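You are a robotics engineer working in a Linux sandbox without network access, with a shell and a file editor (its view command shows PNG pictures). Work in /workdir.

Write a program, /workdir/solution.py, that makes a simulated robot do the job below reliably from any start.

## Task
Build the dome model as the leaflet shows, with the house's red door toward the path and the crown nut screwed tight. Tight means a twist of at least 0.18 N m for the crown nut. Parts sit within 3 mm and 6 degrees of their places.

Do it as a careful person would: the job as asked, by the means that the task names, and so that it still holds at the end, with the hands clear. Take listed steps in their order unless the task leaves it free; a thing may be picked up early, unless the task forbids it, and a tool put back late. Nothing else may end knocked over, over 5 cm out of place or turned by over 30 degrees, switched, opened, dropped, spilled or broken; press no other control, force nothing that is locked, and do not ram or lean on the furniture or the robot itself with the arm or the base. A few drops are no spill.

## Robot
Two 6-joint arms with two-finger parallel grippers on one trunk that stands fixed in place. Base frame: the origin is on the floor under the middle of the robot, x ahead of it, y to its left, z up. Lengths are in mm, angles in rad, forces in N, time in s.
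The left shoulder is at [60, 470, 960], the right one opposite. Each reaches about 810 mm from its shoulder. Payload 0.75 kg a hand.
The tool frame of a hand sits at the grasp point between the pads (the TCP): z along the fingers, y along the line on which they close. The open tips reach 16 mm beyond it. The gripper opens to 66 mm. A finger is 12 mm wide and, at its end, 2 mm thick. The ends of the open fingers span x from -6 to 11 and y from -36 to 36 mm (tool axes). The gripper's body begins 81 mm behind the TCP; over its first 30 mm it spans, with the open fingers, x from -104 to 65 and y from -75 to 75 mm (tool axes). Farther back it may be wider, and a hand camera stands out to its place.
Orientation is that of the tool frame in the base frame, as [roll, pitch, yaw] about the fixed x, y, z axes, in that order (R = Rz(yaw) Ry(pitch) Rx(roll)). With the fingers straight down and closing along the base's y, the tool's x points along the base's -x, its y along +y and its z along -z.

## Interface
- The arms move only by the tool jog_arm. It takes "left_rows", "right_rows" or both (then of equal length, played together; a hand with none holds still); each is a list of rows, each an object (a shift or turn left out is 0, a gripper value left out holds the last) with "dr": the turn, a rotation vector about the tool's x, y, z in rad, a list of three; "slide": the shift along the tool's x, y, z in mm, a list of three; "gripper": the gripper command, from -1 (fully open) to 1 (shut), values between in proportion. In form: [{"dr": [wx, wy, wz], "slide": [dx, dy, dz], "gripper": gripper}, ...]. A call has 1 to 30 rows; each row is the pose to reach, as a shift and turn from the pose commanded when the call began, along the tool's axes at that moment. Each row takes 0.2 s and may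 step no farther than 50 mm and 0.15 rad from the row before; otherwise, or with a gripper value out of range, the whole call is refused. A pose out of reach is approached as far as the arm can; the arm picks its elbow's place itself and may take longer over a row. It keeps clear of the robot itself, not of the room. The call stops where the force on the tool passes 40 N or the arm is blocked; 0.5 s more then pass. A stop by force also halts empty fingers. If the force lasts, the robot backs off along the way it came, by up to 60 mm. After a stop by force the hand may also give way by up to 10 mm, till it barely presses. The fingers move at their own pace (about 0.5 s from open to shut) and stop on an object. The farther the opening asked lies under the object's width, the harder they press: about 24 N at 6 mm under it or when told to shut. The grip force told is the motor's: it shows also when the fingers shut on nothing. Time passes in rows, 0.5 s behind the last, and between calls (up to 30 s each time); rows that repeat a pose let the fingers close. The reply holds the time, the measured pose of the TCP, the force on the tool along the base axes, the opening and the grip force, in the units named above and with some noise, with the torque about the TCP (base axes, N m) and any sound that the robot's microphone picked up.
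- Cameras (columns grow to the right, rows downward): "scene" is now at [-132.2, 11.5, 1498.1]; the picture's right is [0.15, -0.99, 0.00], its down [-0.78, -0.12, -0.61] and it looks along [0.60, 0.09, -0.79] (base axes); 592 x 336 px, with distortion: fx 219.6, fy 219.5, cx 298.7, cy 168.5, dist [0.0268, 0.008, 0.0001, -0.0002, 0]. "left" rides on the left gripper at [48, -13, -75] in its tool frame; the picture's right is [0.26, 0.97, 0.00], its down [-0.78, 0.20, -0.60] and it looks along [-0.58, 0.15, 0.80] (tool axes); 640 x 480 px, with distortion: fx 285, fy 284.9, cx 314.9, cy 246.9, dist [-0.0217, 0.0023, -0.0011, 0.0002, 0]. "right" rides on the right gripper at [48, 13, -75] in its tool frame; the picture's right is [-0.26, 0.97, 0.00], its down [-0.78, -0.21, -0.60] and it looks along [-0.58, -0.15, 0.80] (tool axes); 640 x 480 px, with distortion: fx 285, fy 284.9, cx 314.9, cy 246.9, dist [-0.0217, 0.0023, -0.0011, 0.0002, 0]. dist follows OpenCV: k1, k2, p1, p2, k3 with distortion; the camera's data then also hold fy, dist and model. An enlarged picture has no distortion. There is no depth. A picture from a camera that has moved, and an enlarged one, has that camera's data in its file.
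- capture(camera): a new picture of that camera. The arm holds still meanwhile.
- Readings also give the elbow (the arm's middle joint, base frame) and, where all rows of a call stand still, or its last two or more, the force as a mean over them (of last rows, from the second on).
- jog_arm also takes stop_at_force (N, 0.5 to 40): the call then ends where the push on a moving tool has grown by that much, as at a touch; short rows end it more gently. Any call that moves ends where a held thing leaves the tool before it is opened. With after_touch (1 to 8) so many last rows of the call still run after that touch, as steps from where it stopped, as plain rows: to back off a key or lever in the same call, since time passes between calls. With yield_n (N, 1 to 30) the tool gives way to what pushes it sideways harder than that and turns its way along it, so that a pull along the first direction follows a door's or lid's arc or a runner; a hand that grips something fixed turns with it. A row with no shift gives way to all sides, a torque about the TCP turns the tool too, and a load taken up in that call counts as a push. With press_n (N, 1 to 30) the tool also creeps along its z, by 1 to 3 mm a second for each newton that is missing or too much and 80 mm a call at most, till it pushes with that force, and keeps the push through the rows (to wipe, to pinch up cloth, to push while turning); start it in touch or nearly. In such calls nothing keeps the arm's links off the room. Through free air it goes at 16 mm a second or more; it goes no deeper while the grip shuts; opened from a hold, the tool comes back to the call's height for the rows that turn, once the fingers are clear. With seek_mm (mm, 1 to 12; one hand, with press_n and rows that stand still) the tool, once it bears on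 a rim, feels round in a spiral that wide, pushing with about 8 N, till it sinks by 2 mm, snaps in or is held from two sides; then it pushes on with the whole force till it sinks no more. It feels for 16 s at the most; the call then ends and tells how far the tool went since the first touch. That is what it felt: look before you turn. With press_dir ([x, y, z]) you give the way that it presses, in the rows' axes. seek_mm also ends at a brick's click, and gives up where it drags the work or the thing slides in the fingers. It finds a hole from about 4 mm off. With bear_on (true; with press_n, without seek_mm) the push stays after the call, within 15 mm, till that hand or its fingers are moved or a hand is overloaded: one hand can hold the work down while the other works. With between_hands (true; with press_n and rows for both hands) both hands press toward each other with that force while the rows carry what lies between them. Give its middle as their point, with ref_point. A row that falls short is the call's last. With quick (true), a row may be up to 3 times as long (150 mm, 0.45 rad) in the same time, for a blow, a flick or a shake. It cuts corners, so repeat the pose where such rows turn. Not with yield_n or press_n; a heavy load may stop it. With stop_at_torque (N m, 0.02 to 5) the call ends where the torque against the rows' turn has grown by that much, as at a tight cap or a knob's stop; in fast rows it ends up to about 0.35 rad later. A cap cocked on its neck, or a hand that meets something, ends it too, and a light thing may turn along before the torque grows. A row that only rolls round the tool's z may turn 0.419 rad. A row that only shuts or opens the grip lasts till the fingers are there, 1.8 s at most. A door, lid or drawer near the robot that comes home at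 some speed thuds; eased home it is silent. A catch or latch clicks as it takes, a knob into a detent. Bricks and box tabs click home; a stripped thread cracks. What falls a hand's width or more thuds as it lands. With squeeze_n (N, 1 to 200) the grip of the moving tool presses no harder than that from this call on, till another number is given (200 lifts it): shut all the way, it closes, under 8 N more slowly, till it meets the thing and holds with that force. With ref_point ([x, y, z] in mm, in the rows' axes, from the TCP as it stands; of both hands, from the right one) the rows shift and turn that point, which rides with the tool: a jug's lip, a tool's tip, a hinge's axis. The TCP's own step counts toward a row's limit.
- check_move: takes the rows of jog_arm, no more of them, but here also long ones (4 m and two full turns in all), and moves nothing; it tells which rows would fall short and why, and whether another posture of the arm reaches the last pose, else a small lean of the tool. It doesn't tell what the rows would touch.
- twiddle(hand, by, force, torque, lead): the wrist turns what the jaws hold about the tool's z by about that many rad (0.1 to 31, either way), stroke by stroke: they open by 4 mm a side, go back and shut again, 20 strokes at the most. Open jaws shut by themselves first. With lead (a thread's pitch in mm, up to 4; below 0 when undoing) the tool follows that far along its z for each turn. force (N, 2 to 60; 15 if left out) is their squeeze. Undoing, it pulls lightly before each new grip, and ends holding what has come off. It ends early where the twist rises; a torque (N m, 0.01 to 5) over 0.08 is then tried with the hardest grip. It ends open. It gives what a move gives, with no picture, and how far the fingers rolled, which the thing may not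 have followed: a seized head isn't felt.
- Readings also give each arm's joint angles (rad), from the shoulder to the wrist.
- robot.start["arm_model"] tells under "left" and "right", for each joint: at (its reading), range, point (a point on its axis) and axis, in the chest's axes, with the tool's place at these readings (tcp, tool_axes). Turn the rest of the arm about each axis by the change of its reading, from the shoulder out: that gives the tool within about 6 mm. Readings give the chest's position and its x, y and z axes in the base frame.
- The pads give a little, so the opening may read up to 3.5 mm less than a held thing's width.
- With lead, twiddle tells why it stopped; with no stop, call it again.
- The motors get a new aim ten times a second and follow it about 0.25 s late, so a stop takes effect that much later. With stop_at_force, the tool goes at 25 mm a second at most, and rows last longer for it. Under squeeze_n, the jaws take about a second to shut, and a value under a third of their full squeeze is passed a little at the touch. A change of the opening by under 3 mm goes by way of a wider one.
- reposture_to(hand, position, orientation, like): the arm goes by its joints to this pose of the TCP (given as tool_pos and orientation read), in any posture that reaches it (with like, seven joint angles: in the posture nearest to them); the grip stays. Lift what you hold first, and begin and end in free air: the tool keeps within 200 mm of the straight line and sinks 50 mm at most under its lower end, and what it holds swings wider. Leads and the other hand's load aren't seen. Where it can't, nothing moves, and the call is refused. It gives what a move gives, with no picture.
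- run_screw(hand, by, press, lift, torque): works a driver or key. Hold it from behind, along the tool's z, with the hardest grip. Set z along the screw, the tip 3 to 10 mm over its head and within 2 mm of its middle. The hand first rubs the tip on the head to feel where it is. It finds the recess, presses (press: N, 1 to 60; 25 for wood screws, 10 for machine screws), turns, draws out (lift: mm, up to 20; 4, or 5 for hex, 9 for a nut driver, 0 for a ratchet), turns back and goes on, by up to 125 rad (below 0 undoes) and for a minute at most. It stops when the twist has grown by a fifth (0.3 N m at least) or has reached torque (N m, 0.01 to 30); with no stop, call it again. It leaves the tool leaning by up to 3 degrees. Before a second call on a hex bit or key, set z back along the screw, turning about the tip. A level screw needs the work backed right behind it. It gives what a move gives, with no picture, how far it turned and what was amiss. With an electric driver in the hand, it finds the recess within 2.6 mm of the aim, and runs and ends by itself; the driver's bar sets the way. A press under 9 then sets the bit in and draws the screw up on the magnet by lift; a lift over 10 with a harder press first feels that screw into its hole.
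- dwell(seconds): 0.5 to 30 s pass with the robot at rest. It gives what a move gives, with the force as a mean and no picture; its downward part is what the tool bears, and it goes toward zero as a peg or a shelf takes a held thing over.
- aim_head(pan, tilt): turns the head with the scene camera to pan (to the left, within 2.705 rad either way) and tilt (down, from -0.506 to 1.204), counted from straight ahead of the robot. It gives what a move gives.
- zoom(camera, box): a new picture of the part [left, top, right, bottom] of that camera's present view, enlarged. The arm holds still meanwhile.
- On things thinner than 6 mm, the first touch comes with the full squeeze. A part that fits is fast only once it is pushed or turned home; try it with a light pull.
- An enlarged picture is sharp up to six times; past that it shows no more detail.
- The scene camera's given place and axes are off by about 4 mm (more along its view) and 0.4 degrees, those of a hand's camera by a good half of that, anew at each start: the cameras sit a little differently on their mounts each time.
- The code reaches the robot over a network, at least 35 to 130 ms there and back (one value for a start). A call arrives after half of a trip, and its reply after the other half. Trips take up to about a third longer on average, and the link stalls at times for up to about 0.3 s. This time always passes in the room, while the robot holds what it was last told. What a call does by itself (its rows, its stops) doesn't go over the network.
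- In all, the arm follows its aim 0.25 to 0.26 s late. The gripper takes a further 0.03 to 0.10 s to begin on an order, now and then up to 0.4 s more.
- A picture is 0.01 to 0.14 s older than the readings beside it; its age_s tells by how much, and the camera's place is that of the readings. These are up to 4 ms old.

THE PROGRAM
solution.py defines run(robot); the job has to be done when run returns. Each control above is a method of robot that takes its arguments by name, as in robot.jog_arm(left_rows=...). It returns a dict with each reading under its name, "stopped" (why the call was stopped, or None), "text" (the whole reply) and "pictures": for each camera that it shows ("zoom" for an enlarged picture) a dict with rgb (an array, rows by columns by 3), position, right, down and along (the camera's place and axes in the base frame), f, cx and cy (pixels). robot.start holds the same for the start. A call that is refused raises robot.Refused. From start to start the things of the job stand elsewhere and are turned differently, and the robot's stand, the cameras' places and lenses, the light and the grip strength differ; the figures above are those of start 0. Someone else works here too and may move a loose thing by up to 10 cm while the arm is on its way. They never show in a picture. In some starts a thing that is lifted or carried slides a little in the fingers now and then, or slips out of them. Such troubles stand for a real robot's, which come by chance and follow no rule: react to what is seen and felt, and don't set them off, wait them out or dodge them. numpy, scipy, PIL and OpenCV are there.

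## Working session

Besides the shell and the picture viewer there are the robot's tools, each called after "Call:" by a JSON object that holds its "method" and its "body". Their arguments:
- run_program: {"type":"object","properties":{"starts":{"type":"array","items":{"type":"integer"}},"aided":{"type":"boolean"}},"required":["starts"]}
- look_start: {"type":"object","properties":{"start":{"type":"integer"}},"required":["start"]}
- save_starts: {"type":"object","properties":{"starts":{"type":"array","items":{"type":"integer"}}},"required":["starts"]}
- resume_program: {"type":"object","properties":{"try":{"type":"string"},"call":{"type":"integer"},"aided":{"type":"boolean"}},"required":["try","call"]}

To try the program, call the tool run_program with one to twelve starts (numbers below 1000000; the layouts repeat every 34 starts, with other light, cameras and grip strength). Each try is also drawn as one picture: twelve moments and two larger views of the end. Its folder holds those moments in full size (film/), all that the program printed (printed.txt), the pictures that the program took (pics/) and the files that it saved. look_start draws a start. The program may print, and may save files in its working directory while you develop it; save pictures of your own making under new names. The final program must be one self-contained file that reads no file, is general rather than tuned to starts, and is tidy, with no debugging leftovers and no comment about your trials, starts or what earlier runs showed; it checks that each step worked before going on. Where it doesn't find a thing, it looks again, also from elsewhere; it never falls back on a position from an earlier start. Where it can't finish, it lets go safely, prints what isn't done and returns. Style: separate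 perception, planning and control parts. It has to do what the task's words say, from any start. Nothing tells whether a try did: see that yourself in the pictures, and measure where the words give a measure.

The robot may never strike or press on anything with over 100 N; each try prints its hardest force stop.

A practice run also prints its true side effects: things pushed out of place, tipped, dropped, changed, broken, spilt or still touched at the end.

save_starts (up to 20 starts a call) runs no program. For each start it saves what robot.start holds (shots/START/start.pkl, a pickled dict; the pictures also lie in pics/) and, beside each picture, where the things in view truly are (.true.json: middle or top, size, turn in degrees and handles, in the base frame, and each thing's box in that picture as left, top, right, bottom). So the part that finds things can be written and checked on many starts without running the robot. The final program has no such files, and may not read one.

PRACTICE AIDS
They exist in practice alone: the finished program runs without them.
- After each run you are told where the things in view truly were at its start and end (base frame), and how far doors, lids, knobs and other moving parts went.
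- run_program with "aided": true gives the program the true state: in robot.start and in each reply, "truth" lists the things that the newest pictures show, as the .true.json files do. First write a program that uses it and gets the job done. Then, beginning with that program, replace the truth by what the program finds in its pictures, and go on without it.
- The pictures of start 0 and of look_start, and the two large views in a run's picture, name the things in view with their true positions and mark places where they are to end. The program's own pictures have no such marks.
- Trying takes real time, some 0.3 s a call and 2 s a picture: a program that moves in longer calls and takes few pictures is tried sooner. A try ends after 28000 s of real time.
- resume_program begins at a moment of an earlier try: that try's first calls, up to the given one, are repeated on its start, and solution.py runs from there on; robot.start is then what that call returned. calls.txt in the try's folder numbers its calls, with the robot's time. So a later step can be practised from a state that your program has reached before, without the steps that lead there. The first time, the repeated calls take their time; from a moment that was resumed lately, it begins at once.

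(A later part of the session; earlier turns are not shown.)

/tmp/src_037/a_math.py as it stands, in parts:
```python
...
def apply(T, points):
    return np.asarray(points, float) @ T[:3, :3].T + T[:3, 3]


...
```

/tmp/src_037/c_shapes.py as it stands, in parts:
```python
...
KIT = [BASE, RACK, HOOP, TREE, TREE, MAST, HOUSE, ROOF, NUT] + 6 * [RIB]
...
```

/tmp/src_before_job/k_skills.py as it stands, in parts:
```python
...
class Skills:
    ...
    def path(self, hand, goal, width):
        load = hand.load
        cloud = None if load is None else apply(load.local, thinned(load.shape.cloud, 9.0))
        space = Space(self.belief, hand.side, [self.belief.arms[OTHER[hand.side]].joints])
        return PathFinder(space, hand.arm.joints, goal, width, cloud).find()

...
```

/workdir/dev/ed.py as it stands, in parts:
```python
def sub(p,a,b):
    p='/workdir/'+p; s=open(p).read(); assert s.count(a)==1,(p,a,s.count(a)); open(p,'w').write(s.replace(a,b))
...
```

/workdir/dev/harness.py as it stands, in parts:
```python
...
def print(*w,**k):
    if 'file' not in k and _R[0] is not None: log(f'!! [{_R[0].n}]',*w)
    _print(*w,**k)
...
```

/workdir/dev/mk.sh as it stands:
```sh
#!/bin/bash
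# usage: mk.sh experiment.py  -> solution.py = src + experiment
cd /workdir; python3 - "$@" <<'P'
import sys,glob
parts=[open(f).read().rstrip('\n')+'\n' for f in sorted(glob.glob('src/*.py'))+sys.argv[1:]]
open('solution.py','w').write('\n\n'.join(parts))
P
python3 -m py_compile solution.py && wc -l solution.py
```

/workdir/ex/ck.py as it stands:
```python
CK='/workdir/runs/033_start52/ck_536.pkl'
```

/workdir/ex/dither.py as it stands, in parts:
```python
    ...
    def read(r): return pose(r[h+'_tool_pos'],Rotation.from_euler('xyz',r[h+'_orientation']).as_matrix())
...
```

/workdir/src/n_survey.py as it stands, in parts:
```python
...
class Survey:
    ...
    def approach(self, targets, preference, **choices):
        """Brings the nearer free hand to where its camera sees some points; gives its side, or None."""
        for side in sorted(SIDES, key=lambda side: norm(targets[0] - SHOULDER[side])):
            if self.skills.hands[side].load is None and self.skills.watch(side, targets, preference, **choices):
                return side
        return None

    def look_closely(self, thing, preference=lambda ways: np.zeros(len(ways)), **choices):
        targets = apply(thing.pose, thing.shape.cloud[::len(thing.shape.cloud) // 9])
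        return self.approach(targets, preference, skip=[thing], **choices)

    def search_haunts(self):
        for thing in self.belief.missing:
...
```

```bash
cd /workdir; python3 - <<'P'
import sys; sys.path.insert(0,'dev')
from ed import *
sub('src/n_survey.py','''        targets = apply(thing.pose, thing.shape.cloud[::len(thing.shape.cloud) // 9])
        return self.approach(targets, preference, skip=[thing], **choices)
''','''        targets = apply(thing.pose, thing.shape.cloud[::len(thing.shape.cloud) // 9])
        distances = [distance for distance in (180, 240, 320, 400) if distance > 2.2 * thing.shape.radius]
        return self.approach(targets, preference, skip=[thing], distances=distances, **choices)
''')
P
sed -i 's/^\n\n\n//' src/b_mesh.py; python3 - <<'P'
import re
p='/workdir/src/b_mesh.py'; s=open(p).read(); s=re.sub(r'\n{4,}','\n\n\n',s); open(p,'w').write(s)
P
cd dev; (OMP_NUM_THREADS=1 python3 mock.py 3 > /tmp/m1.txt 2>&1 &) ; OMP_NUM_THREADS=1 python3 mock.py 5 slide=0.01 > /tmp/m2.txt 2>&1; sleep 20; cat /tmp/m1.txt /tmp/m2.txt; python3 -c "
from lib2 import *
print([(s.name,round(s.radius)) for s in KIT])"
```

```text
3 seated 13 turned 38 hits {} 98s
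## slid roof [-0.63 -0.    1.97  0.    0.19 -0.  ]
## slid rib [ 1.6  -0.    0.86 -0.    2.29  0.  ]
## slid rib [ 0.31  0.    1.13  0.   -5.79 -0.  ]
## slid rib [-0.57  0.    0.38  0.   -9.18 -0.  ]
Setback: the rib slid in the fingers
## slid rib [-4.42 -0.   -2.36 -0.    2.67 -0.  ]
5 slide=0.01 seated 13 turned 38 hits {} 112s
[('base', 147), ('rack', 195), ('hoop', 112), ('tree', 31), ('tree', 31), ('mast', 76), ('house', 33), ('roof', 33), ('nut', 21), ('rib', 90), ('rib', 90), ('rib', 90), ('rib', 90), ('rib', 90), ('rib', 90)]
```

```bash
cd /workdir; echo "CK='/workdir/runs/037_start69/ck_528.pkl'" > ex/ck.py; dev/mk.sh dev/harness.py ex/ck.py
```

```text
3387 solution.py
```

Call:
{"method": "resume_program", "body": {"try": "runs/037_start69", "call": 528}}

```text
start 69: the program ran to its end; ended at 1573 s after 302 calls; force stops 0; side effects: none; picture: runs/038_start69/film.png
truly, at the start (base frame, mm): plywood rib middle [645.0, 400.0, 818.0], turned -180.0 degrees; plywood rib middle [645.0, 363.0, 818.0], turned -180.0 degrees; plywood rib middle [645.0, 326.0, 818.0], turned -180.0 degrees; plywood rib middle [645.0, 289.0, 818.0], turned -180.0 degrees; plywood rib middle [645.0, 252.0, 818.0], turned -180.0 degrees; plywood rib middle [645.0, 215.0, 818.0], turned -180.0 degrees; model tree middle [391.0, 259.0, 770.0], turned -31.0 degrees; model tree middle [535.0, 518.0, 770.0], turned 168.0 degrees; dome mast middle [517.0, 233.0, 816.0], turned -49.0 degrees; model house middle [495.0, -509.0, 756.0], turned 96.0 degrees; house roof middle [406.0, -518.0, 753.0], turned 58.0 degrees; pink hoop middle [602.0, -295.0, 746.0], turned -7.0 degrees; crown nut middle [409.0, -329.0, 748.0], turned 42.0 degrees; round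 turf base middle [570.0, 0.0, 761.0], turned -90.0 degrees
truly, at the end (base frame, mm): plywood rib middle [512.0, 35.0, 827.0], turned 150.0 degrees; plywood rib middle [511.0, -32.0, 827.0], turned -150.0 degrees; plywood rib middle [571.0, 68.0, 827.0], turned 90.0 degrees; plywood rib middle [569.0, -67.0, 827.0], turned -90.0 degrees; plywood rib middle [630.0, 34.0, 827.0], turned 30.0 degrees; plywood rib middle [628.0, -34.0, 827.0], turned -30.0 degrees; model tree middle [603.0, -56.0, 788.0], turned -33.0 degrees; model tree middle [603.0, 56.0, 788.0], turned -142.0 degrees; dome mast middle [570.0, 0.0, 834.0], turned -94.0 degrees; model house middle [509.0, 1.0, 774.0], turned -90.0 degrees; house roof middle [509.0, 0.0, 796.0], turned -90.0 degrees; pink hoop middle [569.0, 0.0, 850.0], turned 7.0 degrees; crown nut middle [570.0, 0.0, 904.0], turned -70.0 degrees
Setback: the hoop slipped out of the fingers
The model is built and the crown nut is tight.
```

```bash
cd /workdir; grep -E "admit|SLID|!!" runs/038_start69/log.txt | head -20; echo "CK='/workdir/runs/037_start43/ck_395.pkl'" > ex/ck.py; dev/mk.sh dev/harness.py ex/ck.py
```

```text
!! [530] Setback: the hoop slipped out of the fingers
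   [537] admit scene hoop True [1.] [] [ 609.82 -250.46  740.8 ] [0.02 0.13 0.99] 8
   [540] admit right hoop True [0.2 0.2] [0.65 0.61 0.  ] [ 591.04 -242.88  762.42] [0.04 0.14 0.99] 24
!! [830] The model is built and the crown nut is tight.
3387 solution.py
```

Call:
{"method": "resume_program", "body": {"try": "runs/037_start43", "call": 395}}

```text
start 43: the program ran to its end; ended at 1322 s after 320 calls; force stops 0; side effects: none; picture: runs/039_start43/film.png
truly, at the start (base frame, mm): plywood rib middle [595.0, 350.0, 818.0], turned 180.0 degrees; plywood rib middle [595.0, 313.0, 818.0], turned 180.0 degrees; plywood rib middle [595.0, 276.0, 818.0], turned 180.0 degrees; plywood rib middle [595.0, 239.0, 818.0], turned 180.0 degrees; plywood rib middle [595.0, 202.0, 818.0], turned 180.0 degrees; plywood rib middle [595.0, 165.0, 818.0], turned 180.0 degrees; model tree middle [346.0, 279.0, 770.0], turned 123.0 degrees; model tree middle [337.0, 43.0, 770.0], turned -68.0 degrees; dome mast middle [402.0, 433.0, 816.0], turned -100.0 degrees; model house middle [376.0, -569.0, 756.0], turned -15.0 degrees; house roof middle [367.0, -427.0, 753.0], turned -74.0 degrees; pink hoop middle [582.0, -397.0, 746.0], turned 101.0 degrees; crown nut middle [373.0, -315.0, 748.0], turned -39.0 degrees; round turf base middle [520.0, -50.0, 761.0], turned -90.0 degrees
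truly, at the end (base frame, mm): plywood rib middle [462.0, -16.0, 827.0], turned 150.0 degrees; plywood rib middle [460.0, -83.0, 827.0], turned -150.0 degrees; plywood rib middle [521.0, 16.0, 827.0], turned 90.0 degrees; plywood rib middle [518.0, -118.0, 827.0], turned -90.0 degrees; plywood rib middle [578.0, -18.0, 827.0], turned 30.0 degrees; plywood rib middle [578.0, -86.0, 827.0], turned -30.0 degrees; model tree middle [553.0, 5.0, 788.0], turned -59.0 degrees; model tree middle [552.0, -107.0, 788.0], turned -101.0 degrees; dome mast middle [519.0, -51.0, 834.0], turned 86.0 degrees; model house middle [458.0, -50.0, 774.0], turned -90.0 degrees; house roof middle [458.0, -49.0, 796.0], turned 89.0 degrees; pink hoop middle [521.0, -50.0, 850.0], turned -171.0 degrees; crown nut middle [519.0, -51.0, 904.0], turned 38.0 degrees
Setback: the rib slid in the fingers
The model is built and the crown nut is tight.
```

```bash
cd /workdir; grep -nE "admit|SLID|!!|step|placed" runs/039_start43/log.txt | head -30
```

```text
4:[397] step rib pick 2.20 left [-73.8    0.   124.81] 6.0 0.7s
10:[407] step rib hand over 1.83 right [-7.12  0.   55.76] 6.0 0.0s
13:   [411] SLID rib [  3.34  -0.84  -1.68   1.35 -11.06   3.22] left:0.60>0.53 scene:0.51>0.81
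15:!! [411] Setback: the rib slid in the fingers
24:[418] step rib hand over 2.31 right [-7.12  0.   55.76] 6.0 0.0s
33:[432] step rib set in 0.58 0.0s
50:   placed rib 5 [-0.46 -0.3   0.09 -0.03  0.18 -0.  ] misfit 0.15
55:[456] step rib pick 0.34 left [-2.58  0.   39.93] 6.0 0.5s
61:[465] step rib set in -0.10 0.0s
78:   placed rib 6 [-0.34  0.19  0.12 -0.13  0.04 -0.08] misfit 0.18
82:[486] step hoop pick 0.67 right [-28.04 104.66  11.  ] 7.3 0.6s
88:[495] step hoop set in -0.13 0.0s
105:   placed hoop [ 0.41 -0.32 -0.02 -0.15  0.14  0.01] misfit 0.17
114:[522] step nut pick 0.36 right [ 0.   -0.   17.59] 25.8 1.0s
120:[533] step nut set in -0.17 0.0s
137:   placed crown nut [-0.02  0.03 -0.    0.05 -0.05 -0.01] misfit 0.01
238:!! [715] The model is built and the crown nut is tight.
```

```bash
cd /workdir; cp -r src /tmp/src_040; dev/mk.sh dev/harness.py; df -h /workdir | tail -1; du -sh runs
```

```text
3384 solution.py
/dev/vda        252G  9.8G   72G  13% /
8.2G	runs
```

Call:
{"method": "run_program", "body": {"starts": [20,21,22,23,24,25,26,27,28,29,30,31]}}

```text
start 20: the program ran to its end; ended at 1616 s after 789 calls; force stops 0; side effects: none; picture: runs/040_start20/film.png
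truly, at the start (base frame, mm): plywood rib middle [545.0, 450.0, 818.0], turned -180.0 degrees; plywood rib middle [545.0, 413.0, 818.0], turned -180.0 degrees; plywood rib middle [545.0, 376.0, 818.0], turned -180.0 degrees; plywood rib middle [545.0, 339.0, 818.0], turned -180.0 degrees; plywood rib middle [545.0, 302.0, 818.0], turned -180.0 degrees; plywood rib middle [546.0, 265.0, 818.0], turned -178.0 degrees; model tree middle [532.0, 225.0, 770.0], turned 168.0 degrees; model tree middle [293.0, 243.0, 770.0], turned 107.0 degrees; dome mast middle [450.0, 264.0, 810.0], turned 82.0 degrees; model house middle [446.0, -299.0, 756.0], turned 61.0 degrees; house roof middle [329.0, -323.0, 753.0], turned -16.0 degrees; pink hoop middle [617.0, -299.0, 746.0], turned -99.0 degrees; crown nut middle [349.0, -204.0, 748.0], turned -172.0 degrees; round turf base middle [470.0, 50.0, 761.0], turned -90.0 degrees
truly, at the end (base frame, mm): plywood rib middle [411.0, 85.0, 827.0], turned 151.0 degrees; plywood rib middle [411.0, 17.0, 827.0], turned -150.0 degrees; plywood rib middle [470.0, 118.0, 827.0], turned 90.0 degrees; plywood rib middle [469.0, -17.0, 827.0], turned -89.0 degrees; plywood rib middle [529.0, 84.0, 827.0], turned 31.0 degrees; plywood rib middle [528.0, 16.0, 827.0], turned -30.0 degrees; model tree middle [503.0, -6.0, 788.0], turned 35.0 degrees; model tree middle [502.0, 106.0, 788.0], turned 179.0 degrees; dome mast middle [469.0, 51.0, 834.0], turned -33.0 degrees; model house middle [408.0, 51.0, 774.0], turned -90.0 degrees; house roof middle [408.0, 51.0, 796.0], turned 90.0 degrees; pink hoop middle [469.0, 50.0, 850.0], turned -7.0 degrees; crown nut middle [469.0, 51.0, 904.0], turned -104.0 degrees
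The model is built and the crown nut is tight.

start 21: the program ran to its end; ended at 200 s after 160 calls; force stops 0; side effects: none; picture: runs/040_start21/film.png
truly, at the start (base frame, mm): plywood rib middle [495.0, 350.0, 818.0], turned -180.0 degrees; plywood rib middle [495.0, 313.0, 818.0], turned -180.0 degrees; plywood rib middle [495.0, 276.0, 818.0], turned -180.0 degrees; plywood rib middle [495.0, 239.0, 818.0], turned -180.0 degrees; plywood rib middle [495.0, 202.0, 818.0], turned -180.0 degrees; plywood rib middle [495.0, 165.0, 818.0], turned -180.0 degrees; model tree middle [380.0, 259.0, 770.0], turned -26.0 degrees; model tree middle [209.0, -42.0, 770.0], turned -72.0 degrees; dome mast middle [255.0, 249.0, 816.0], turned -174.0 degrees; model house middle [252.0, -251.0, 756.0], turned 94.0 degrees; house roof middle [319.0, -441.0, 753.0], turned -73.0 degrees; pink hoop middle [490.0, -347.0, 746.0], turned -81.0 degrees; crown nut middle [315.0, -268.0, 748.0], turned -142.0 degrees; round turf base middle [420.0, -50.0, 761.0], turned -90.0 degrees; leaflet middle [737.0, -79.0, 873.0], turned -89.0 degrees
truly, at the end (base frame, mm): plywood rib middle [495.0, 350.0, 818.0], turned -180.0 degrees; plywood rib middle [495.0, 313.0, 818.0], turned -180.0 degrees; plywood rib middle [495.0, 276.0, 818.0], turned -180.0 degrees; plywood rib middle [495.0, 239.0, 818.0], turned -180.0 degrees; plywood rib middle [495.0, 202.0, 818.0], turned -180.0 degrees; plywood rib middle [495.0, 165.0, 818.0], turned -180.0 degrees; model tree middle [380.0, 259.0, 770.0], turned -26.0 degrees; model tree middle [209.0, -42.0, 770.0], turned -72.0 degrees; dome mast middle [255.0, 249.0, 816.0], turned -174.0 degrees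; model house middle [358.0, -50.0, 774.0], turned -90.0 degrees; house roof middle [358.0, -50.0, 796.0], turned -90.0 degrees; pink hoop middle [490.0, -347.0, 746.0], turned -81.0 degrees; crown nut middle [315.0, -268.0, 748.0], turned -142.0 degrees
Setback: there is no way to take the tree to its place
Setback: there is no way to take the tree to its place
Setback: there is no way to take the tree to its place
Setback: there is no way to take the tree to its place
Setback: there is no way to take the tree to its place
Setback: there is no way to take the tree to its place
Setback: there is no way to take the tree to its place
Setback: there is no way to take the tree to its place
Not done: right tree, left tree, mast, rib 1, rib 2, rib 3, rib 4, rib 5, rib 6, hoop, crown nut, tightening the nut

start 22: the program ran to its end; ended at 1382 s after 711 calls; force stops 0; side effects: none; picture: runs/040_start22/film.png
truly, at the start (base frame, mm): plywood rib middle [545.0, 450.0, 818.0], turned 180.0 degrees; plywood rib middle [545.0, 413.0, 818.0], turned 180.0 degrees; plywood rib middle [545.0, 376.0, 818.0], turned 180.0 degrees; plywood rib middle [545.0, 339.0, 818.0], turned 180.0 degrees; plywood rib middle [545.0, 302.0, 818.0], turned 180.0 degrees; plywood rib middle [545.0, 265.0, 818.0], turned 180.0 degrees; model tree middle [312.0, 513.0, 770.0], turned -103.0 degrees; model tree middle [394.0, 546.0, 770.0], turned 17.0 degrees; dome mast middle [340.0, 370.0, 816.0], turned 37.0 degrees; model house middle [399.0, -417.0, 756.0], turned -35.0 degrees; house roof middle [382.0, -268.0, 753.0], turned 88.0 degrees; pink hoop middle [610.0, -355.0, 746.0], turned -126.0 degrees; crown nut middle [375.0, -165.0, 748.0], turned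 -6.0 degrees; round turf base middle [470.0, 50.0, 761.0], turned -90.0 degrees
truly, at the end (base frame, mm): plywood rib middle [411.0, 85.0, 827.0], turned 150.0 degrees; plywood rib middle [410.0, 17.0, 827.0], turned -150.0 degrees; plywood rib middle [470.0, 118.0, 827.0], turned 90.0 degrees; plywood rib middle [469.0, -17.0, 827.0], turned -90.0 degrees; plywood rib middle [528.0, 84.0, 827.0], turned 30.0 degrees; plywood rib middle [527.0, 16.0, 827.0], turned -30.0 degrees; model tree middle [502.0, -5.0, 788.0], turned -75.0 degrees; model tree middle [502.0, 107.0, 788.0], turned 30.0 degrees; dome mast middle [469.0, 51.0, 834.0], turned -33.0 degrees; model house middle [408.0, 51.0, 774.0], turned -90.0 degrees; house roof middle [408.0, 52.0, 796.0], turned -90.0 degrees; pink hoop middle [470.0, 52.0, 850.0], turned -23.0 degrees; crown nut middle [469.0, 51.0, 904.0], turned 61.0 degrees
The model is built and the crown nut is tight.

start 23: the program ran to its end; ended at 1797 s after 870 calls; force stops 0; side effects: none; picture: runs/040_start23/film.png
truly, at the start (base frame, mm): plywood rib middle [595.0, 400.0, 818.0], turned -180.0 degrees; plywood rib middle [595.0, 363.0, 818.0], turned -180.0 degrees; plywood rib middle [595.0, 326.0, 818.0], turned -180.0 degrees; plywood rib middle [595.0, 289.0, 818.0], turned -180.0 degrees; plywood rib middle [595.0, 252.0, 818.0], turned -180.0 degrees; plywood rib middle [595.0, 215.0, 818.0], turned -180.0 degrees; model tree middle [395.0, 458.0, 770.0], turned -110.0 degrees; model tree middle [495.0, 476.0, 770.0], turned -107.0 degrees; dome mast middle [476.0, 235.0, 816.0], turned -144.0 degrees; model house middle [382.0, -218.0, 756.0], turned -123.0 degrees; house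 roof middle [442.0, -520.0, 753.0], turned 163.0 degrees; pink hoop middle [577.0, -310.0, 746.0], turned 14.0 degrees; crown nut middle [375.0, -288.0, 748.0], turned 162.0 degrees; round turf base middle [520.0, 0.0, 761.0], turned -90.0 degrees
truly, at the end (base frame, mm): plywood rib middle [460.0, 35.0, 827.0], turned 151.0 degrees; plywood rib middle [459.0, -33.0, 827.0], turned -149.0 degrees; plywood rib middle [518.0, 68.0, 827.0], turned 91.0 degrees; plywood rib middle [518.0, -67.0, 827.0], turned -89.0 degrees; plywood rib middle [576.0, 35.0, 827.0], turned 31.0 degrees; plywood rib middle [577.0, -33.0, 827.0], turned -29.0 degrees; model tree middle [552.0, -55.0, 788.0], turned -50.0 degrees; model tree middle [550.0, 58.0, 788.0], turned -97.0 degrees; dome mast middle [518.0, 1.0, 834.0], turned 147.0 degrees; model house middle [456.0, 1.0, 774.0], turned -89.0 degrees; house roof middle [457.0, 1.0, 796.0], turned 91.0 degrees; pink hoop middle [518.0, 2.0, 850.0], turned 114.0 degrees; crown nut middle [518.0, 1.0, 904.0], turned 31.0 degrees
Setback: the right hand does not see the rib where it was
Setback: the right hand does not see the rib where it was
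Setback: the right hand does not see the rib where it was
Setback: the right hand does not see the rib where it was
Setback: the right hand does not see the rib where it was
Setback: the right hand does not see the rib where it was
Setback: the right hand does not see the rib where it was
The model is built and the crown nut is tight.

start 24: the program ran to its end; ended at 1518 s after 764 calls; force stops 0; side effects: none; picture: runs/040_start24/film.png
truly, at the start (base frame, mm): plywood rib middle [545.0, 450.0, 818.0], turned -180.0 degrees; plywood rib middle [545.0, 413.0, 818.0], turned -180.0 degrees; plywood rib middle [545.0, 376.0, 818.0], turned -180.0 degrees; plywood rib middle [545.0, 339.0, 818.0], turned -180.0 degrees; plywood rib middle [545.0, 302.0, 818.0], turned -180.0 degrees; plywood rib middle [545.0, 265.0, 818.0], turned -180.0 degrees; model tree middle [296.0, 376.0, 770.0], turned -68.0 degrees; model tree middle [425.0, 573.0, 770.0], turned -146.0 degrees; dome mast middle [434.0, 491.0, 816.0], turned 121.0 degrees; model house middle [327.0, -148.0, 756.0], turned 1.0 degrees; house roof middle [320.0, -283.0, 753.0], turned 91.0 degrees; pink hoop middle [518.0, -280.0, 746.0], turned -104.0 degrees; crown nut middle [384.0, -458.0, 748.0], turned 159.0 degrees; round turf base middle [470.0, 50.0, 761.0], turned -90.0 degrees; leaflet middle [779.0, -71.0, 873.0], turned -92.0 degrees
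truly, at the end (base frame, mm): plywood rib middle [413.0, 84.0, 827.0], turned 150.0 degrees; plywood rib middle [412.0, 17.0, 827.0], turned -150.0 degrees; plywood rib middle [471.0, 117.0, 827.0], turned 90.0 degrees; plywood rib middle [470.0, -18.0, 827.0], turned -89.0 degrees; plywood rib middle [530.0, 83.0, 827.0], turned 31.0 degrees; plywood rib middle [529.0, 16.0, 827.0], turned -30.0 degrees; model tree middle [504.0, -6.0, 788.0], turned -9.0 degrees; model tree middle [504.0, 106.0, 788.0], turned -143.0 degrees; dome mast middle [471.0, 50.0, 834.0], turned -153.0 degrees; model house middle [408.0, 50.0, 774.0], turned -90.0 degrees; house roof middle [408.0, 50.0, 796.0], turned -90.0 degrees; pink hoop middle [471.0, 51.0, 850.0], turned 171.0 degrees; crown nut middle [471.0, 50.0, 904.0], turned 51.0 degrees
Setback: the nut and its place do not show as expected
Setback: the nut and its place do not show as expected
Setback: the nut and its place do not show as expected
The model is built and the crown nut is tight.

start 25: the program ran to its end; ended at 1482 s after 758 calls; force stops 0; side effects: none; picture: runs/040_start25/film.png
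truly, at the start (base frame, mm): plywood rib middle [595.0, 350.0, 818.0], turned 180.0 degrees; plywood rib middle [595.0, 313.0, 818.0], turned 180.0 degrees; plywood rib middle [595.0, 276.0, 818.0], turned 180.0 degrees; plywood rib middle [595.0, 239.0, 818.0], turned 180.0 degrees; plywood rib middle [595.0, 202.0, 818.0], turned 180.0 degrees; plywood rib middle [595.0, 165.0, 818.0], turned 180.0 degrees; model tree middle [344.0, 46.0, 770.0], turned -170.0 degrees; model tree middle [475.0, 392.0, 770.0], turned 19.0 degrees; dome mast middle [352.0, 184.0, 816.0], turned -170.0 degrees; model house middle [405.0, -278.0, 756.0], turned -83.0 degrees; house roof middle [365.0, -376.0, 753.0], turned -39.0 degrees; pink hoop middle [575.0, -350.0, 746.0], turned -90.0 degrees; crown nut middle [420.0, -510.0, 748.0], turned 122.0 degrees; round turf base middle [520.0, -50.0, 761.0], turned -90.0 degrees
truly, at the end (base frame, mm): plywood rib middle [462.0, -17.0, 827.0], turned 151.0 degrees; plywood rib middle [462.0, -84.0, 827.0], turned -150.0 degrees; plywood rib middle [521.0, 17.0, 827.0], turned 91.0 degrees; plywood rib middle [520.0, -118.0, 827.0], turned -89.0 degrees; plywood rib middle [579.0, -17.0, 827.0], turned 31.0 degrees; plywood rib middle [579.0, -85.0, 827.0], turned -29.0 degrees; model tree middle [554.0, -106.0, 788.0], turned 173.0 degrees; model tree middle [554.0, 5.0, 788.0], turned 94.0 degrees; dome mast middle [520.0, -51.0, 834.0], turned 87.0 degrees; model house middle [459.0, -50.0, 774.0], turned -90.0 degrees; house roof middle [459.0, -50.0, 796.0], turned 90.0 degrees; pink hoop middle [519.0, -50.0, 850.0], turned -10.0 degrees; crown nut middle [520.0, -51.0, 904.0], turned -117.0 degrees
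Setback: the tree slid in the fingers
The model is built and the crown nut is tight.

start 26: the program ran to its end; ended at 1258 s after 702 calls; force stops 0; side effects: none; picture: runs/040_start26/film.png
truly, at the start (base frame, mm): plywood rib middle [545.0, 300.0, 818.0], turned 180.0 degrees; plywood rib middle [545.0, 263.0, 818.0], turned 180.0 degrees; plywood rib middle [545.0, 226.0, 818.0], turned 180.0 degrees; plywood rib middle [545.0, 189.0, 818.0], turned 180.0 degrees; plywood rib middle [545.0, 152.0, 818.0], turned 180.0 degrees; plywood rib middle [545.0, 115.0, 818.0], turned 180.0 degrees; model tree middle [433.0, 252.0, 770.0], turned 141.0 degrees; model tree middle [315.0, 102.0, 770.0], turned 178.0 degrees; dome mast middle [438.0, 116.0, 816.0], turned 76.0 degrees; model house middle [403.0, -382.0, 756.0], turned 7.0 degrees; house roof middle [330.0, -406.0, 753.0], turned -121.0 degrees; pink hoop middle [609.0, -470.0, 746.0], turned -98.0 degrees; crown nut middle [328.0, -529.0, 748.0], turned -179.0 degrees; round turf base middle [470.0, -100.0, 761.0], turned -90.0 degrees
truly, at the end (base frame, mm): plywood rib middle [412.0, -66.0, 827.0], turned 150.0 degrees; plywood rib middle [411.0, -133.0, 827.0], turned -150.0 degrees; plywood rib middle [471.0, -33.0, 827.0], turned 90.0 degrees; plywood rib middle [469.0, -168.0, 827.0], turned -90.0 degrees; plywood rib middle [529.0, -68.0, 827.0], turned 30.0 degrees; plywood rib middle [528.0, -135.0, 827.0], turned -30.0 degrees; model tree middle [503.0, -45.0, 788.0], turned 82.0 degrees; model tree middle [503.0, -156.0, 788.0], turned 132.0 degrees; dome mast middle [470.0, -101.0, 834.0], turned 26.0 degrees; model house middle [408.0, -100.0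, 774.0], turned -90.0 degrees; house roof middle [408.0, -100.0, 796.0], turned -90.0 degrees; pink hoop middle [471.0, -101.0, 850.0], turned -99.0 degrees; crown nut middle [470.0, -101.0, 904.0], turned 127.0 degrees
Setback: the right hand lost sight of the hoop
The model is built and the crown nut is tight.

start 27: the program ran to its end; ended at 196 s after 172 calls; force stops 0; side effects: none; picture: runs/040_start27/film.png
truly, at the start (base frame, mm): plywood rib middle [595.0, 350.0, 818.0], turned -180.0 degrees; plywood rib middle [595.0, 313.0, 818.0], turned -180.0 degrees; plywood rib middle [595.0, 276.0, 818.0], turned -180.0 degrees; plywood rib middle [595.0, 239.0, 818.0], turned -180.0 degrees; plywood rib middle [595.0, 202.0, 818.0], turned -180.0 degrees; plywood rib middle [595.0, 165.0, 818.0], turned -180.0 degrees; model tree middle [468.0, 411.0, 770.0], turned -62.0 degrees; model tree middle [724.0, 276.0, 770.0], turned 68.0 degrees; dome mast middle [343.0, 157.0, 816.0], turned 147.0 degrees; model house middle [397.0, -291.0, 756.0], turned -87.0 degrees; house roof middle [426.0, -415.0, 753.0], turned -86.0 degrees; pink hoop middle [584.0, -374.0, 746.0], turned -5.0 degrees; crown nut middle [367.0, -489.0, 748.0], turned 175.0 degrees; round turf base middle [520.0, -50.0, 761.0], turned -90.0 degrees
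truly, at the end (base frame, mm): plywood rib middle [595.0, 350.0, 818.0], turned -180.0 degrees; plywood rib middle [595.0, 313.0, 818.0], turned -180.0 degrees; plywood rib middle [595.0, 276.0, 818.0], turned -180.0 degrees; plywood rib middle [595.0, 239.0, 818.0], turned -180.0 degrees; plywood rib middle [595.0, 202.0, 818.0], turned -180.0 degrees; plywood rib middle [595.0, 165.0, 818.0], turned -180.0 degrees; model tree middle [468.0, 411.0, 770.0], turned -62.0 degrees; model tree middle [724.0, 276.0, 770.0], turned 68.0 degrees; dome mast middle [343.0, 157.0, 816.0], turned 147.0 degrees; model house middle [458.0, -50.0, 774.0], turned -90.0 degrees; house roof middle [458.0, -49.0, 796.0], turned 90.0 degrees; pink hoop middle [584.0, -374.0, 746.0], turned -5.0 degrees; crown nut middle [367.0, -489.0, 748.0], turned 175.0 degrees
Setback: there is no way to take the tree to its place
Setback: there is no way to take the tree to its place
Setback: there is no way to take the tree to its place
Setback: there is no way to take the tree to its place
Setback: there is no way to take the tree to its place
Setback: there is no way to take the tree to its place
Setback: there is no way to take the tree to its place
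Setback: there is no way to take the tree to its place
Not done: right tree, left tree, mast, rib 1, rib 2, rib 3, rib 4, rib 5, rib 6, hoop, crown nut, tightening the nut

start 28: the program ran to its end; ended at 1379 s after 766 calls; force stops 0; side effects: none; picture: runs/040_start28/film.png
truly, at the start (base frame, mm): plywood rib middle [495.0, 350.0, 818.0], turned -180.0 degrees; plywood rib middle [495.0, 313.0, 818.0], turned -180.0 degrees; plywood rib middle [495.0, 276.0, 818.0], turned -180.0 degrees; plywood rib middle [495.0, 239.0, 818.0], turned -180.0 degrees; plywood rib middle [496.0, 203.0, 818.0], turned 177.0 degrees; plywood rib middle [495.0, 160.0, 818.0], turned -178.0 degrees; model tree middle [451.0, 406.0, 779.0], turned -116.0 degrees; model tree middle [257.0, 186.0, 770.0], turned -146.0 degrees; dome mast middle [407.0, 178.0, 803.0], turned 173.0 degrees; model house middle [287.0, -239.0, 756.0], turned -68.0 degrees; house roof middle [499.0, -262.0, 753.0], turned -107.0 degrees; pink hoop middle [496.0, -454.0, 746.0], turned 21.0 degrees; crown nut middle [275.0, -429.0, 748.0], turned -6.0 degrees; round turf base middle [420.0, -50.0, 761.0], turned -90.0 degrees; leaflet middle [765.0, -156.0, 873.0], turned -88.0 degrees
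truly, at the end (base frame, mm): plywood rib middle [358.0, -11.0, 827.0], turned 151.0 degrees; plywood rib middle [358.0, -79.0, 827.0], turned -149.0 degrees; plywood rib middle [417.0, 22.0, 827.0], turned 91.0 degrees; plywood rib middle [416.0, -113.0, 827.0], turned -89.0 degrees; plywood rib middle [475.0, -12.0, 827.0], turned 31.0 degrees; plywood rib middle [475.0, -79.0, 827.0], turned -29.0 degrees; model tree middle [449.0, 11.0, 788.0], turned -88.0 degrees; model tree middle [450.0, -101.0, 788.0], turned 1.0 degrees; dome mast middle [417.0, -45.0, 834.0], turned 147.0 degrees; model house middle [355.0, -45.0, 774.0], turned -90.0 degrees; house roof middle [355.0, -45.0, 796.0], turned -90.0 degrees; pink hoop middle [418.0, -46.0, 850.0], turned 143.0 degrees; crown nut middle [417.0, -45.0, 904.0], turned -85.0 degrees
Setback: the tree slid in the fingers
Setback: the right arm stopped: stopped in row 7 (right hand): the held thing left the tool; the commanded pose is now the measured one
The model is built and the crown nut is tight.

start 29: the program ran to its end; ended at 1701 s after 846 calls; force stops 0; side effects: none; picture: runs/040_start29/film.png
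truly, at the start (base frame, mm): plywood rib middle [595.0, 400.0, 818.0], turned -180.0 degrees; plywood rib middle [595.0, 363.0, 818.0], turned -180.0 degrees; plywood rib middle [595.0, 326.0, 818.0], turned -180.0 degrees; plywood rib middle [595.0, 289.0, 818.0], turned -180.0 degrees; plywood rib middle [595.0, 252.0, 818.0], turned -180.0 degrees; plywood rib middle [595.0, 215.0, 818.0], turned -180.0 degrees; model tree middle [488.0, 530.0, 770.0], turned 144.0 degrees; model tree middle [487.0, 195.0, 770.0], turned -163.0 degrees; dome mast middle [614.0, 454.0, 825.0], turned -90.0 degrees; model house middle [375.0, -228.0, 756.0], turned 176.0 degrees; house roof middle [329.0, -152.0, 753.0], turned -86.0 degrees; pink hoop middle [553.0, -323.0, 746.0], turned 7.0 degrees; crown nut middle [344.0, -335.0, 748.0], turned 72.0 degrees; round turf base middle [520.0, 0.0, 761.0], turned -90.0 degrees
truly, at the end (base frame, mm): plywood rib middle [463.0, 34.0, 827.0], turned 150.0 degrees; plywood rib middle [462.0, -33.0, 827.0], turned -150.0 degrees; plywood rib middle [521.0, 68.0, 827.0], turned 91.0 degrees; plywood rib middle [519.0, -67.0, 827.0], turned -90.0 degrees; plywood rib middle [580.0, 33.0, 827.0], turned 30.0 degrees; plywood rib middle [578.0, -35.0, 827.0], turned -30.0 degrees; model tree middle [554.0, 56.0, 788.0], turned 154.0 degrees; model tree middle [553.0, -56.0, 788.0], turned 153.0 degrees; dome mast middle [521.0, 0.0, 834.0], turned -34.0 degrees; model house middle [458.0, 0.0, 774.0], turned -91.0 degrees; house roof middle [458.0, 0.0, 796.0], turned 88.0 degrees; pink hoop middle [519.0, 0.0, 850.0], turned 116.0 degrees; crown nut middle [520.0, 0.0, 904.0], turned -23.0 degrees
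Setback: the right hand lost sight of the house
Setback: the left hand does not see the tree where it was
Setback: the left arm stopped: stopped in row 1 (left hand): the arm was blocked (hand on the robot's body); the commanded pose is now the measured one
Setback: the left arm stopped: stopped in row 8 (left hand): the held thing left the tool; the commanded pose is now the measured one
The model is built and the crown nut is tight.

start 30: the program ran to its end; ended at 475 s after 330 calls; force stops 0; side effects: none; picture: runs/040_start30/film.png
truly, at the start (base frame, mm): plywood rib middle [645.0, 500.0, 818.0], turned 180.0 degrees; plywood rib middle [645.0, 463.0, 818.0], turned 180.0 degrees; plywood rib middle [645.0, 426.0, 818.0], turned 180.0 degrees; plywood rib middle [645.0, 389.0, 818.0], turned 180.0 degrees; plywood rib middle [645.0, 352.0, 818.0], turned 180.0 degrees; plywood rib middle [645.0, 315.0, 818.0], turned 180.0 degrees; model tree middle [409.0, 411.0, 770.0], turned -16.0 degrees; model tree middle [538.0, 274.0, 770.0], turned 0.0 degrees; dome mast middle [395.0, 330.0, 816.0], turned 39.0 degrees; model house middle [405.0, -376.0, 756.0], turned 120.0 degrees; house roof middle [447.0, -220.0, 753.0], turned 159.0 degrees; pink hoop middle [637.0, -229.0, 746.0], turned -163.0 degrees; crown nut middle [454.0, -122.0, 748.0], turned -56.0 degrees; round turf base middle [570.0, 100.0, 761.0], turned -90.0 degrees
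truly, at the end (base frame, mm): plywood rib middle [645.0, 500.0, 818.0], turned 180.0 degrees; plywood rib middle [645.0, 463.0, 818.0], turned 180.0 degrees; plywood rib middle [645.0, 426.0, 818.0], turned 180.0 degrees; plywood rib middle [645.0, 389.0, 818.0], turned 180.0 degrees; plywood rib middle [645.0, 352.0, 818.0], turned 180.0 degrees; plywood rib middle [645.0, 315.0, 818.0], turned 180.0 degrees; model tree middle [603.0, 156.0, 788.0], turned 31.0 degrees; model tree middle [603.0, 44.0, 788.0], turned -104.0 degrees; dome mast middle [570.0, 100.0, 834.0], turned 148.0 degrees; model house middle [508.0, 99.0, 774.0], turned -90.0 degrees; house roof middle [508.0, 99.0, 796.0], turned 90.0 degrees; pink hoop middle [637.0, -229.0, 746.0], turned -163.0 degrees; crown nut middle [454.0, -122.0, 748.0], turned -56.0 degrees
Setback: the right hand lost sight of the roof
Setback: there is no way to take the rib to its place
Setback: there is no way to take the rib to its place
Setback: there is no way to take the rib to its place
Setback: there is no way to take the rib to its place
Setback: there is no way to take the rib to its place
Setback: there is no way to take the rib to its place
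Setback: there is no way to take the rib to its place
Setback: there is no way to take the rib to its place
Not done: rib 1, rib 2, rib 3, rib 4, rib 5, rib 6, hoop, crown nut, tightening the nut

start 31: the program ran to its end; ended at 1515 s after 766 calls; force stops 0; side effects: none; picture: runs/040_start31/film.png
truly, at the start (base frame, mm): plywood rib middle [445.0, 350.0, 818.0], turned 180.0 degrees; plywood rib middle [445.0, 313.0, 818.0], turned 180.0 degrees; plywood rib middle [445.0, 276.0, 818.0], turned 180.0 degrees; plywood rib middle [445.0, 239.0, 818.0], turned 180.0 degrees; plywood rib middle [445.0, 207.0, 818.0], turned 178.0 degrees; plywood rib middle [446.0, 162.0, 818.0], turned -177.0 degrees; model tree middle [522.0, 395.0, 770.0], turned 148.0 degrees; model tree middle [268.0, 431.0, 770.0], turned 30.0 degrees; dome mast middle [358.0, 188.0, 803.0], turned -176.0 degrees; model house middle [290.0, -298.0, 756.0], turned -138.0 degrees; house roof middle [227.0, -520.0, 753.0], turned -100.0 degrees; pink hoop middle [450.0, -327.0, 746.0], turned -92.0 degrees; crown nut middle [274.0, -436.0, 748.0], turned -101.0 degrees; round turf base middle [370.0, -50.0, 761.0], turned -90.0 degrees
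truly, at the end (base frame, mm): plywood rib middle [312.0, -12.0, 827.0], turned 149.0 degrees; plywood rib middle [310.0, -80.0, 827.0], turned -151.0 degrees; plywood rib middle [372.0, 20.0, 827.0], turned 89.0 degrees; plywood rib middle [368.0, -116.0, 827.0], turned -91.0 degrees; plywood rib middle [430.0, -16.0, 827.0], turned 29.0 degrees; plywood rib middle [428.0, -84.0, 827.0], turned -31.0 degrees; model tree middle [402.0, -105.0, 788.0], turned 164.0 degrees; model tree middle [404.0, 7.0, 788.0], turned -149.0 degrees; dome mast middle [370.0, -48.0, 834.0], turned 145.0 degrees; model house middle [308.0, -46.0, 774.0], turned -91.0 degrees; house roof middle [309.0, -46.0, 796.0], turned -91.0 degrees; pink hoop middle [371.0, -47.0, 850.0], turned -49.0 degrees; crown nut middle [370.0, -48.0, 904.0], turned 25.0 degrees
The model is built and the crown nut is tight.
```

Call:
{"method": "save_starts", "body": {"starts": [20,21,22,23,24,25,26,27,28,29,30,31]}}

```text
shots/20: start.pkl, pics/000_scene.true.json, pics/000_right.true.json, pics/000_left.true.json
shots/21: start.pkl, pics/000_scene.true.json, pics/000_right.true.json, pics/000_left.true.json
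shots/22: start.pkl, pics/000_scene.true.json, pics/000_right.true.json, pics/000_left.true.json
shots/23: start.pkl, pics/000_scene.true.json, pics/000_right.true.json, pics/000_left.true.json
shots/24: start.pkl, pics/000_scene.true.json, pics/000_right.true.json, pics/000_left.true.json
shots/25: start.pkl, pics/000_scene.true.json, pics/000_right.true.json, pics/000_left.true.json
shots/26: start.pkl, pics/000_scene.true.json, pics/000_right.true.json, pics/000_left.true.json
shots/27: start.pkl, pics/000_scene.true.json, pics/000_right.true.json, pics/000_left.true.json
shots/28: start.pkl, pics/000_scene.true.json, pics/000_right.true.json, pics/000_left.true.json
shots/29: start.pkl, pics/000_scene.true.json, pics/000_right.true.json, pics/000_left.true.json
shots/30: start.pkl, pics/000_scene.true.json, pics/000_right.true.json, pics/000_left.true.json
shots/31: start.pkl, pics/000_scene.true.json, pics/000_right.true.json, pics/000_left.true.json
```

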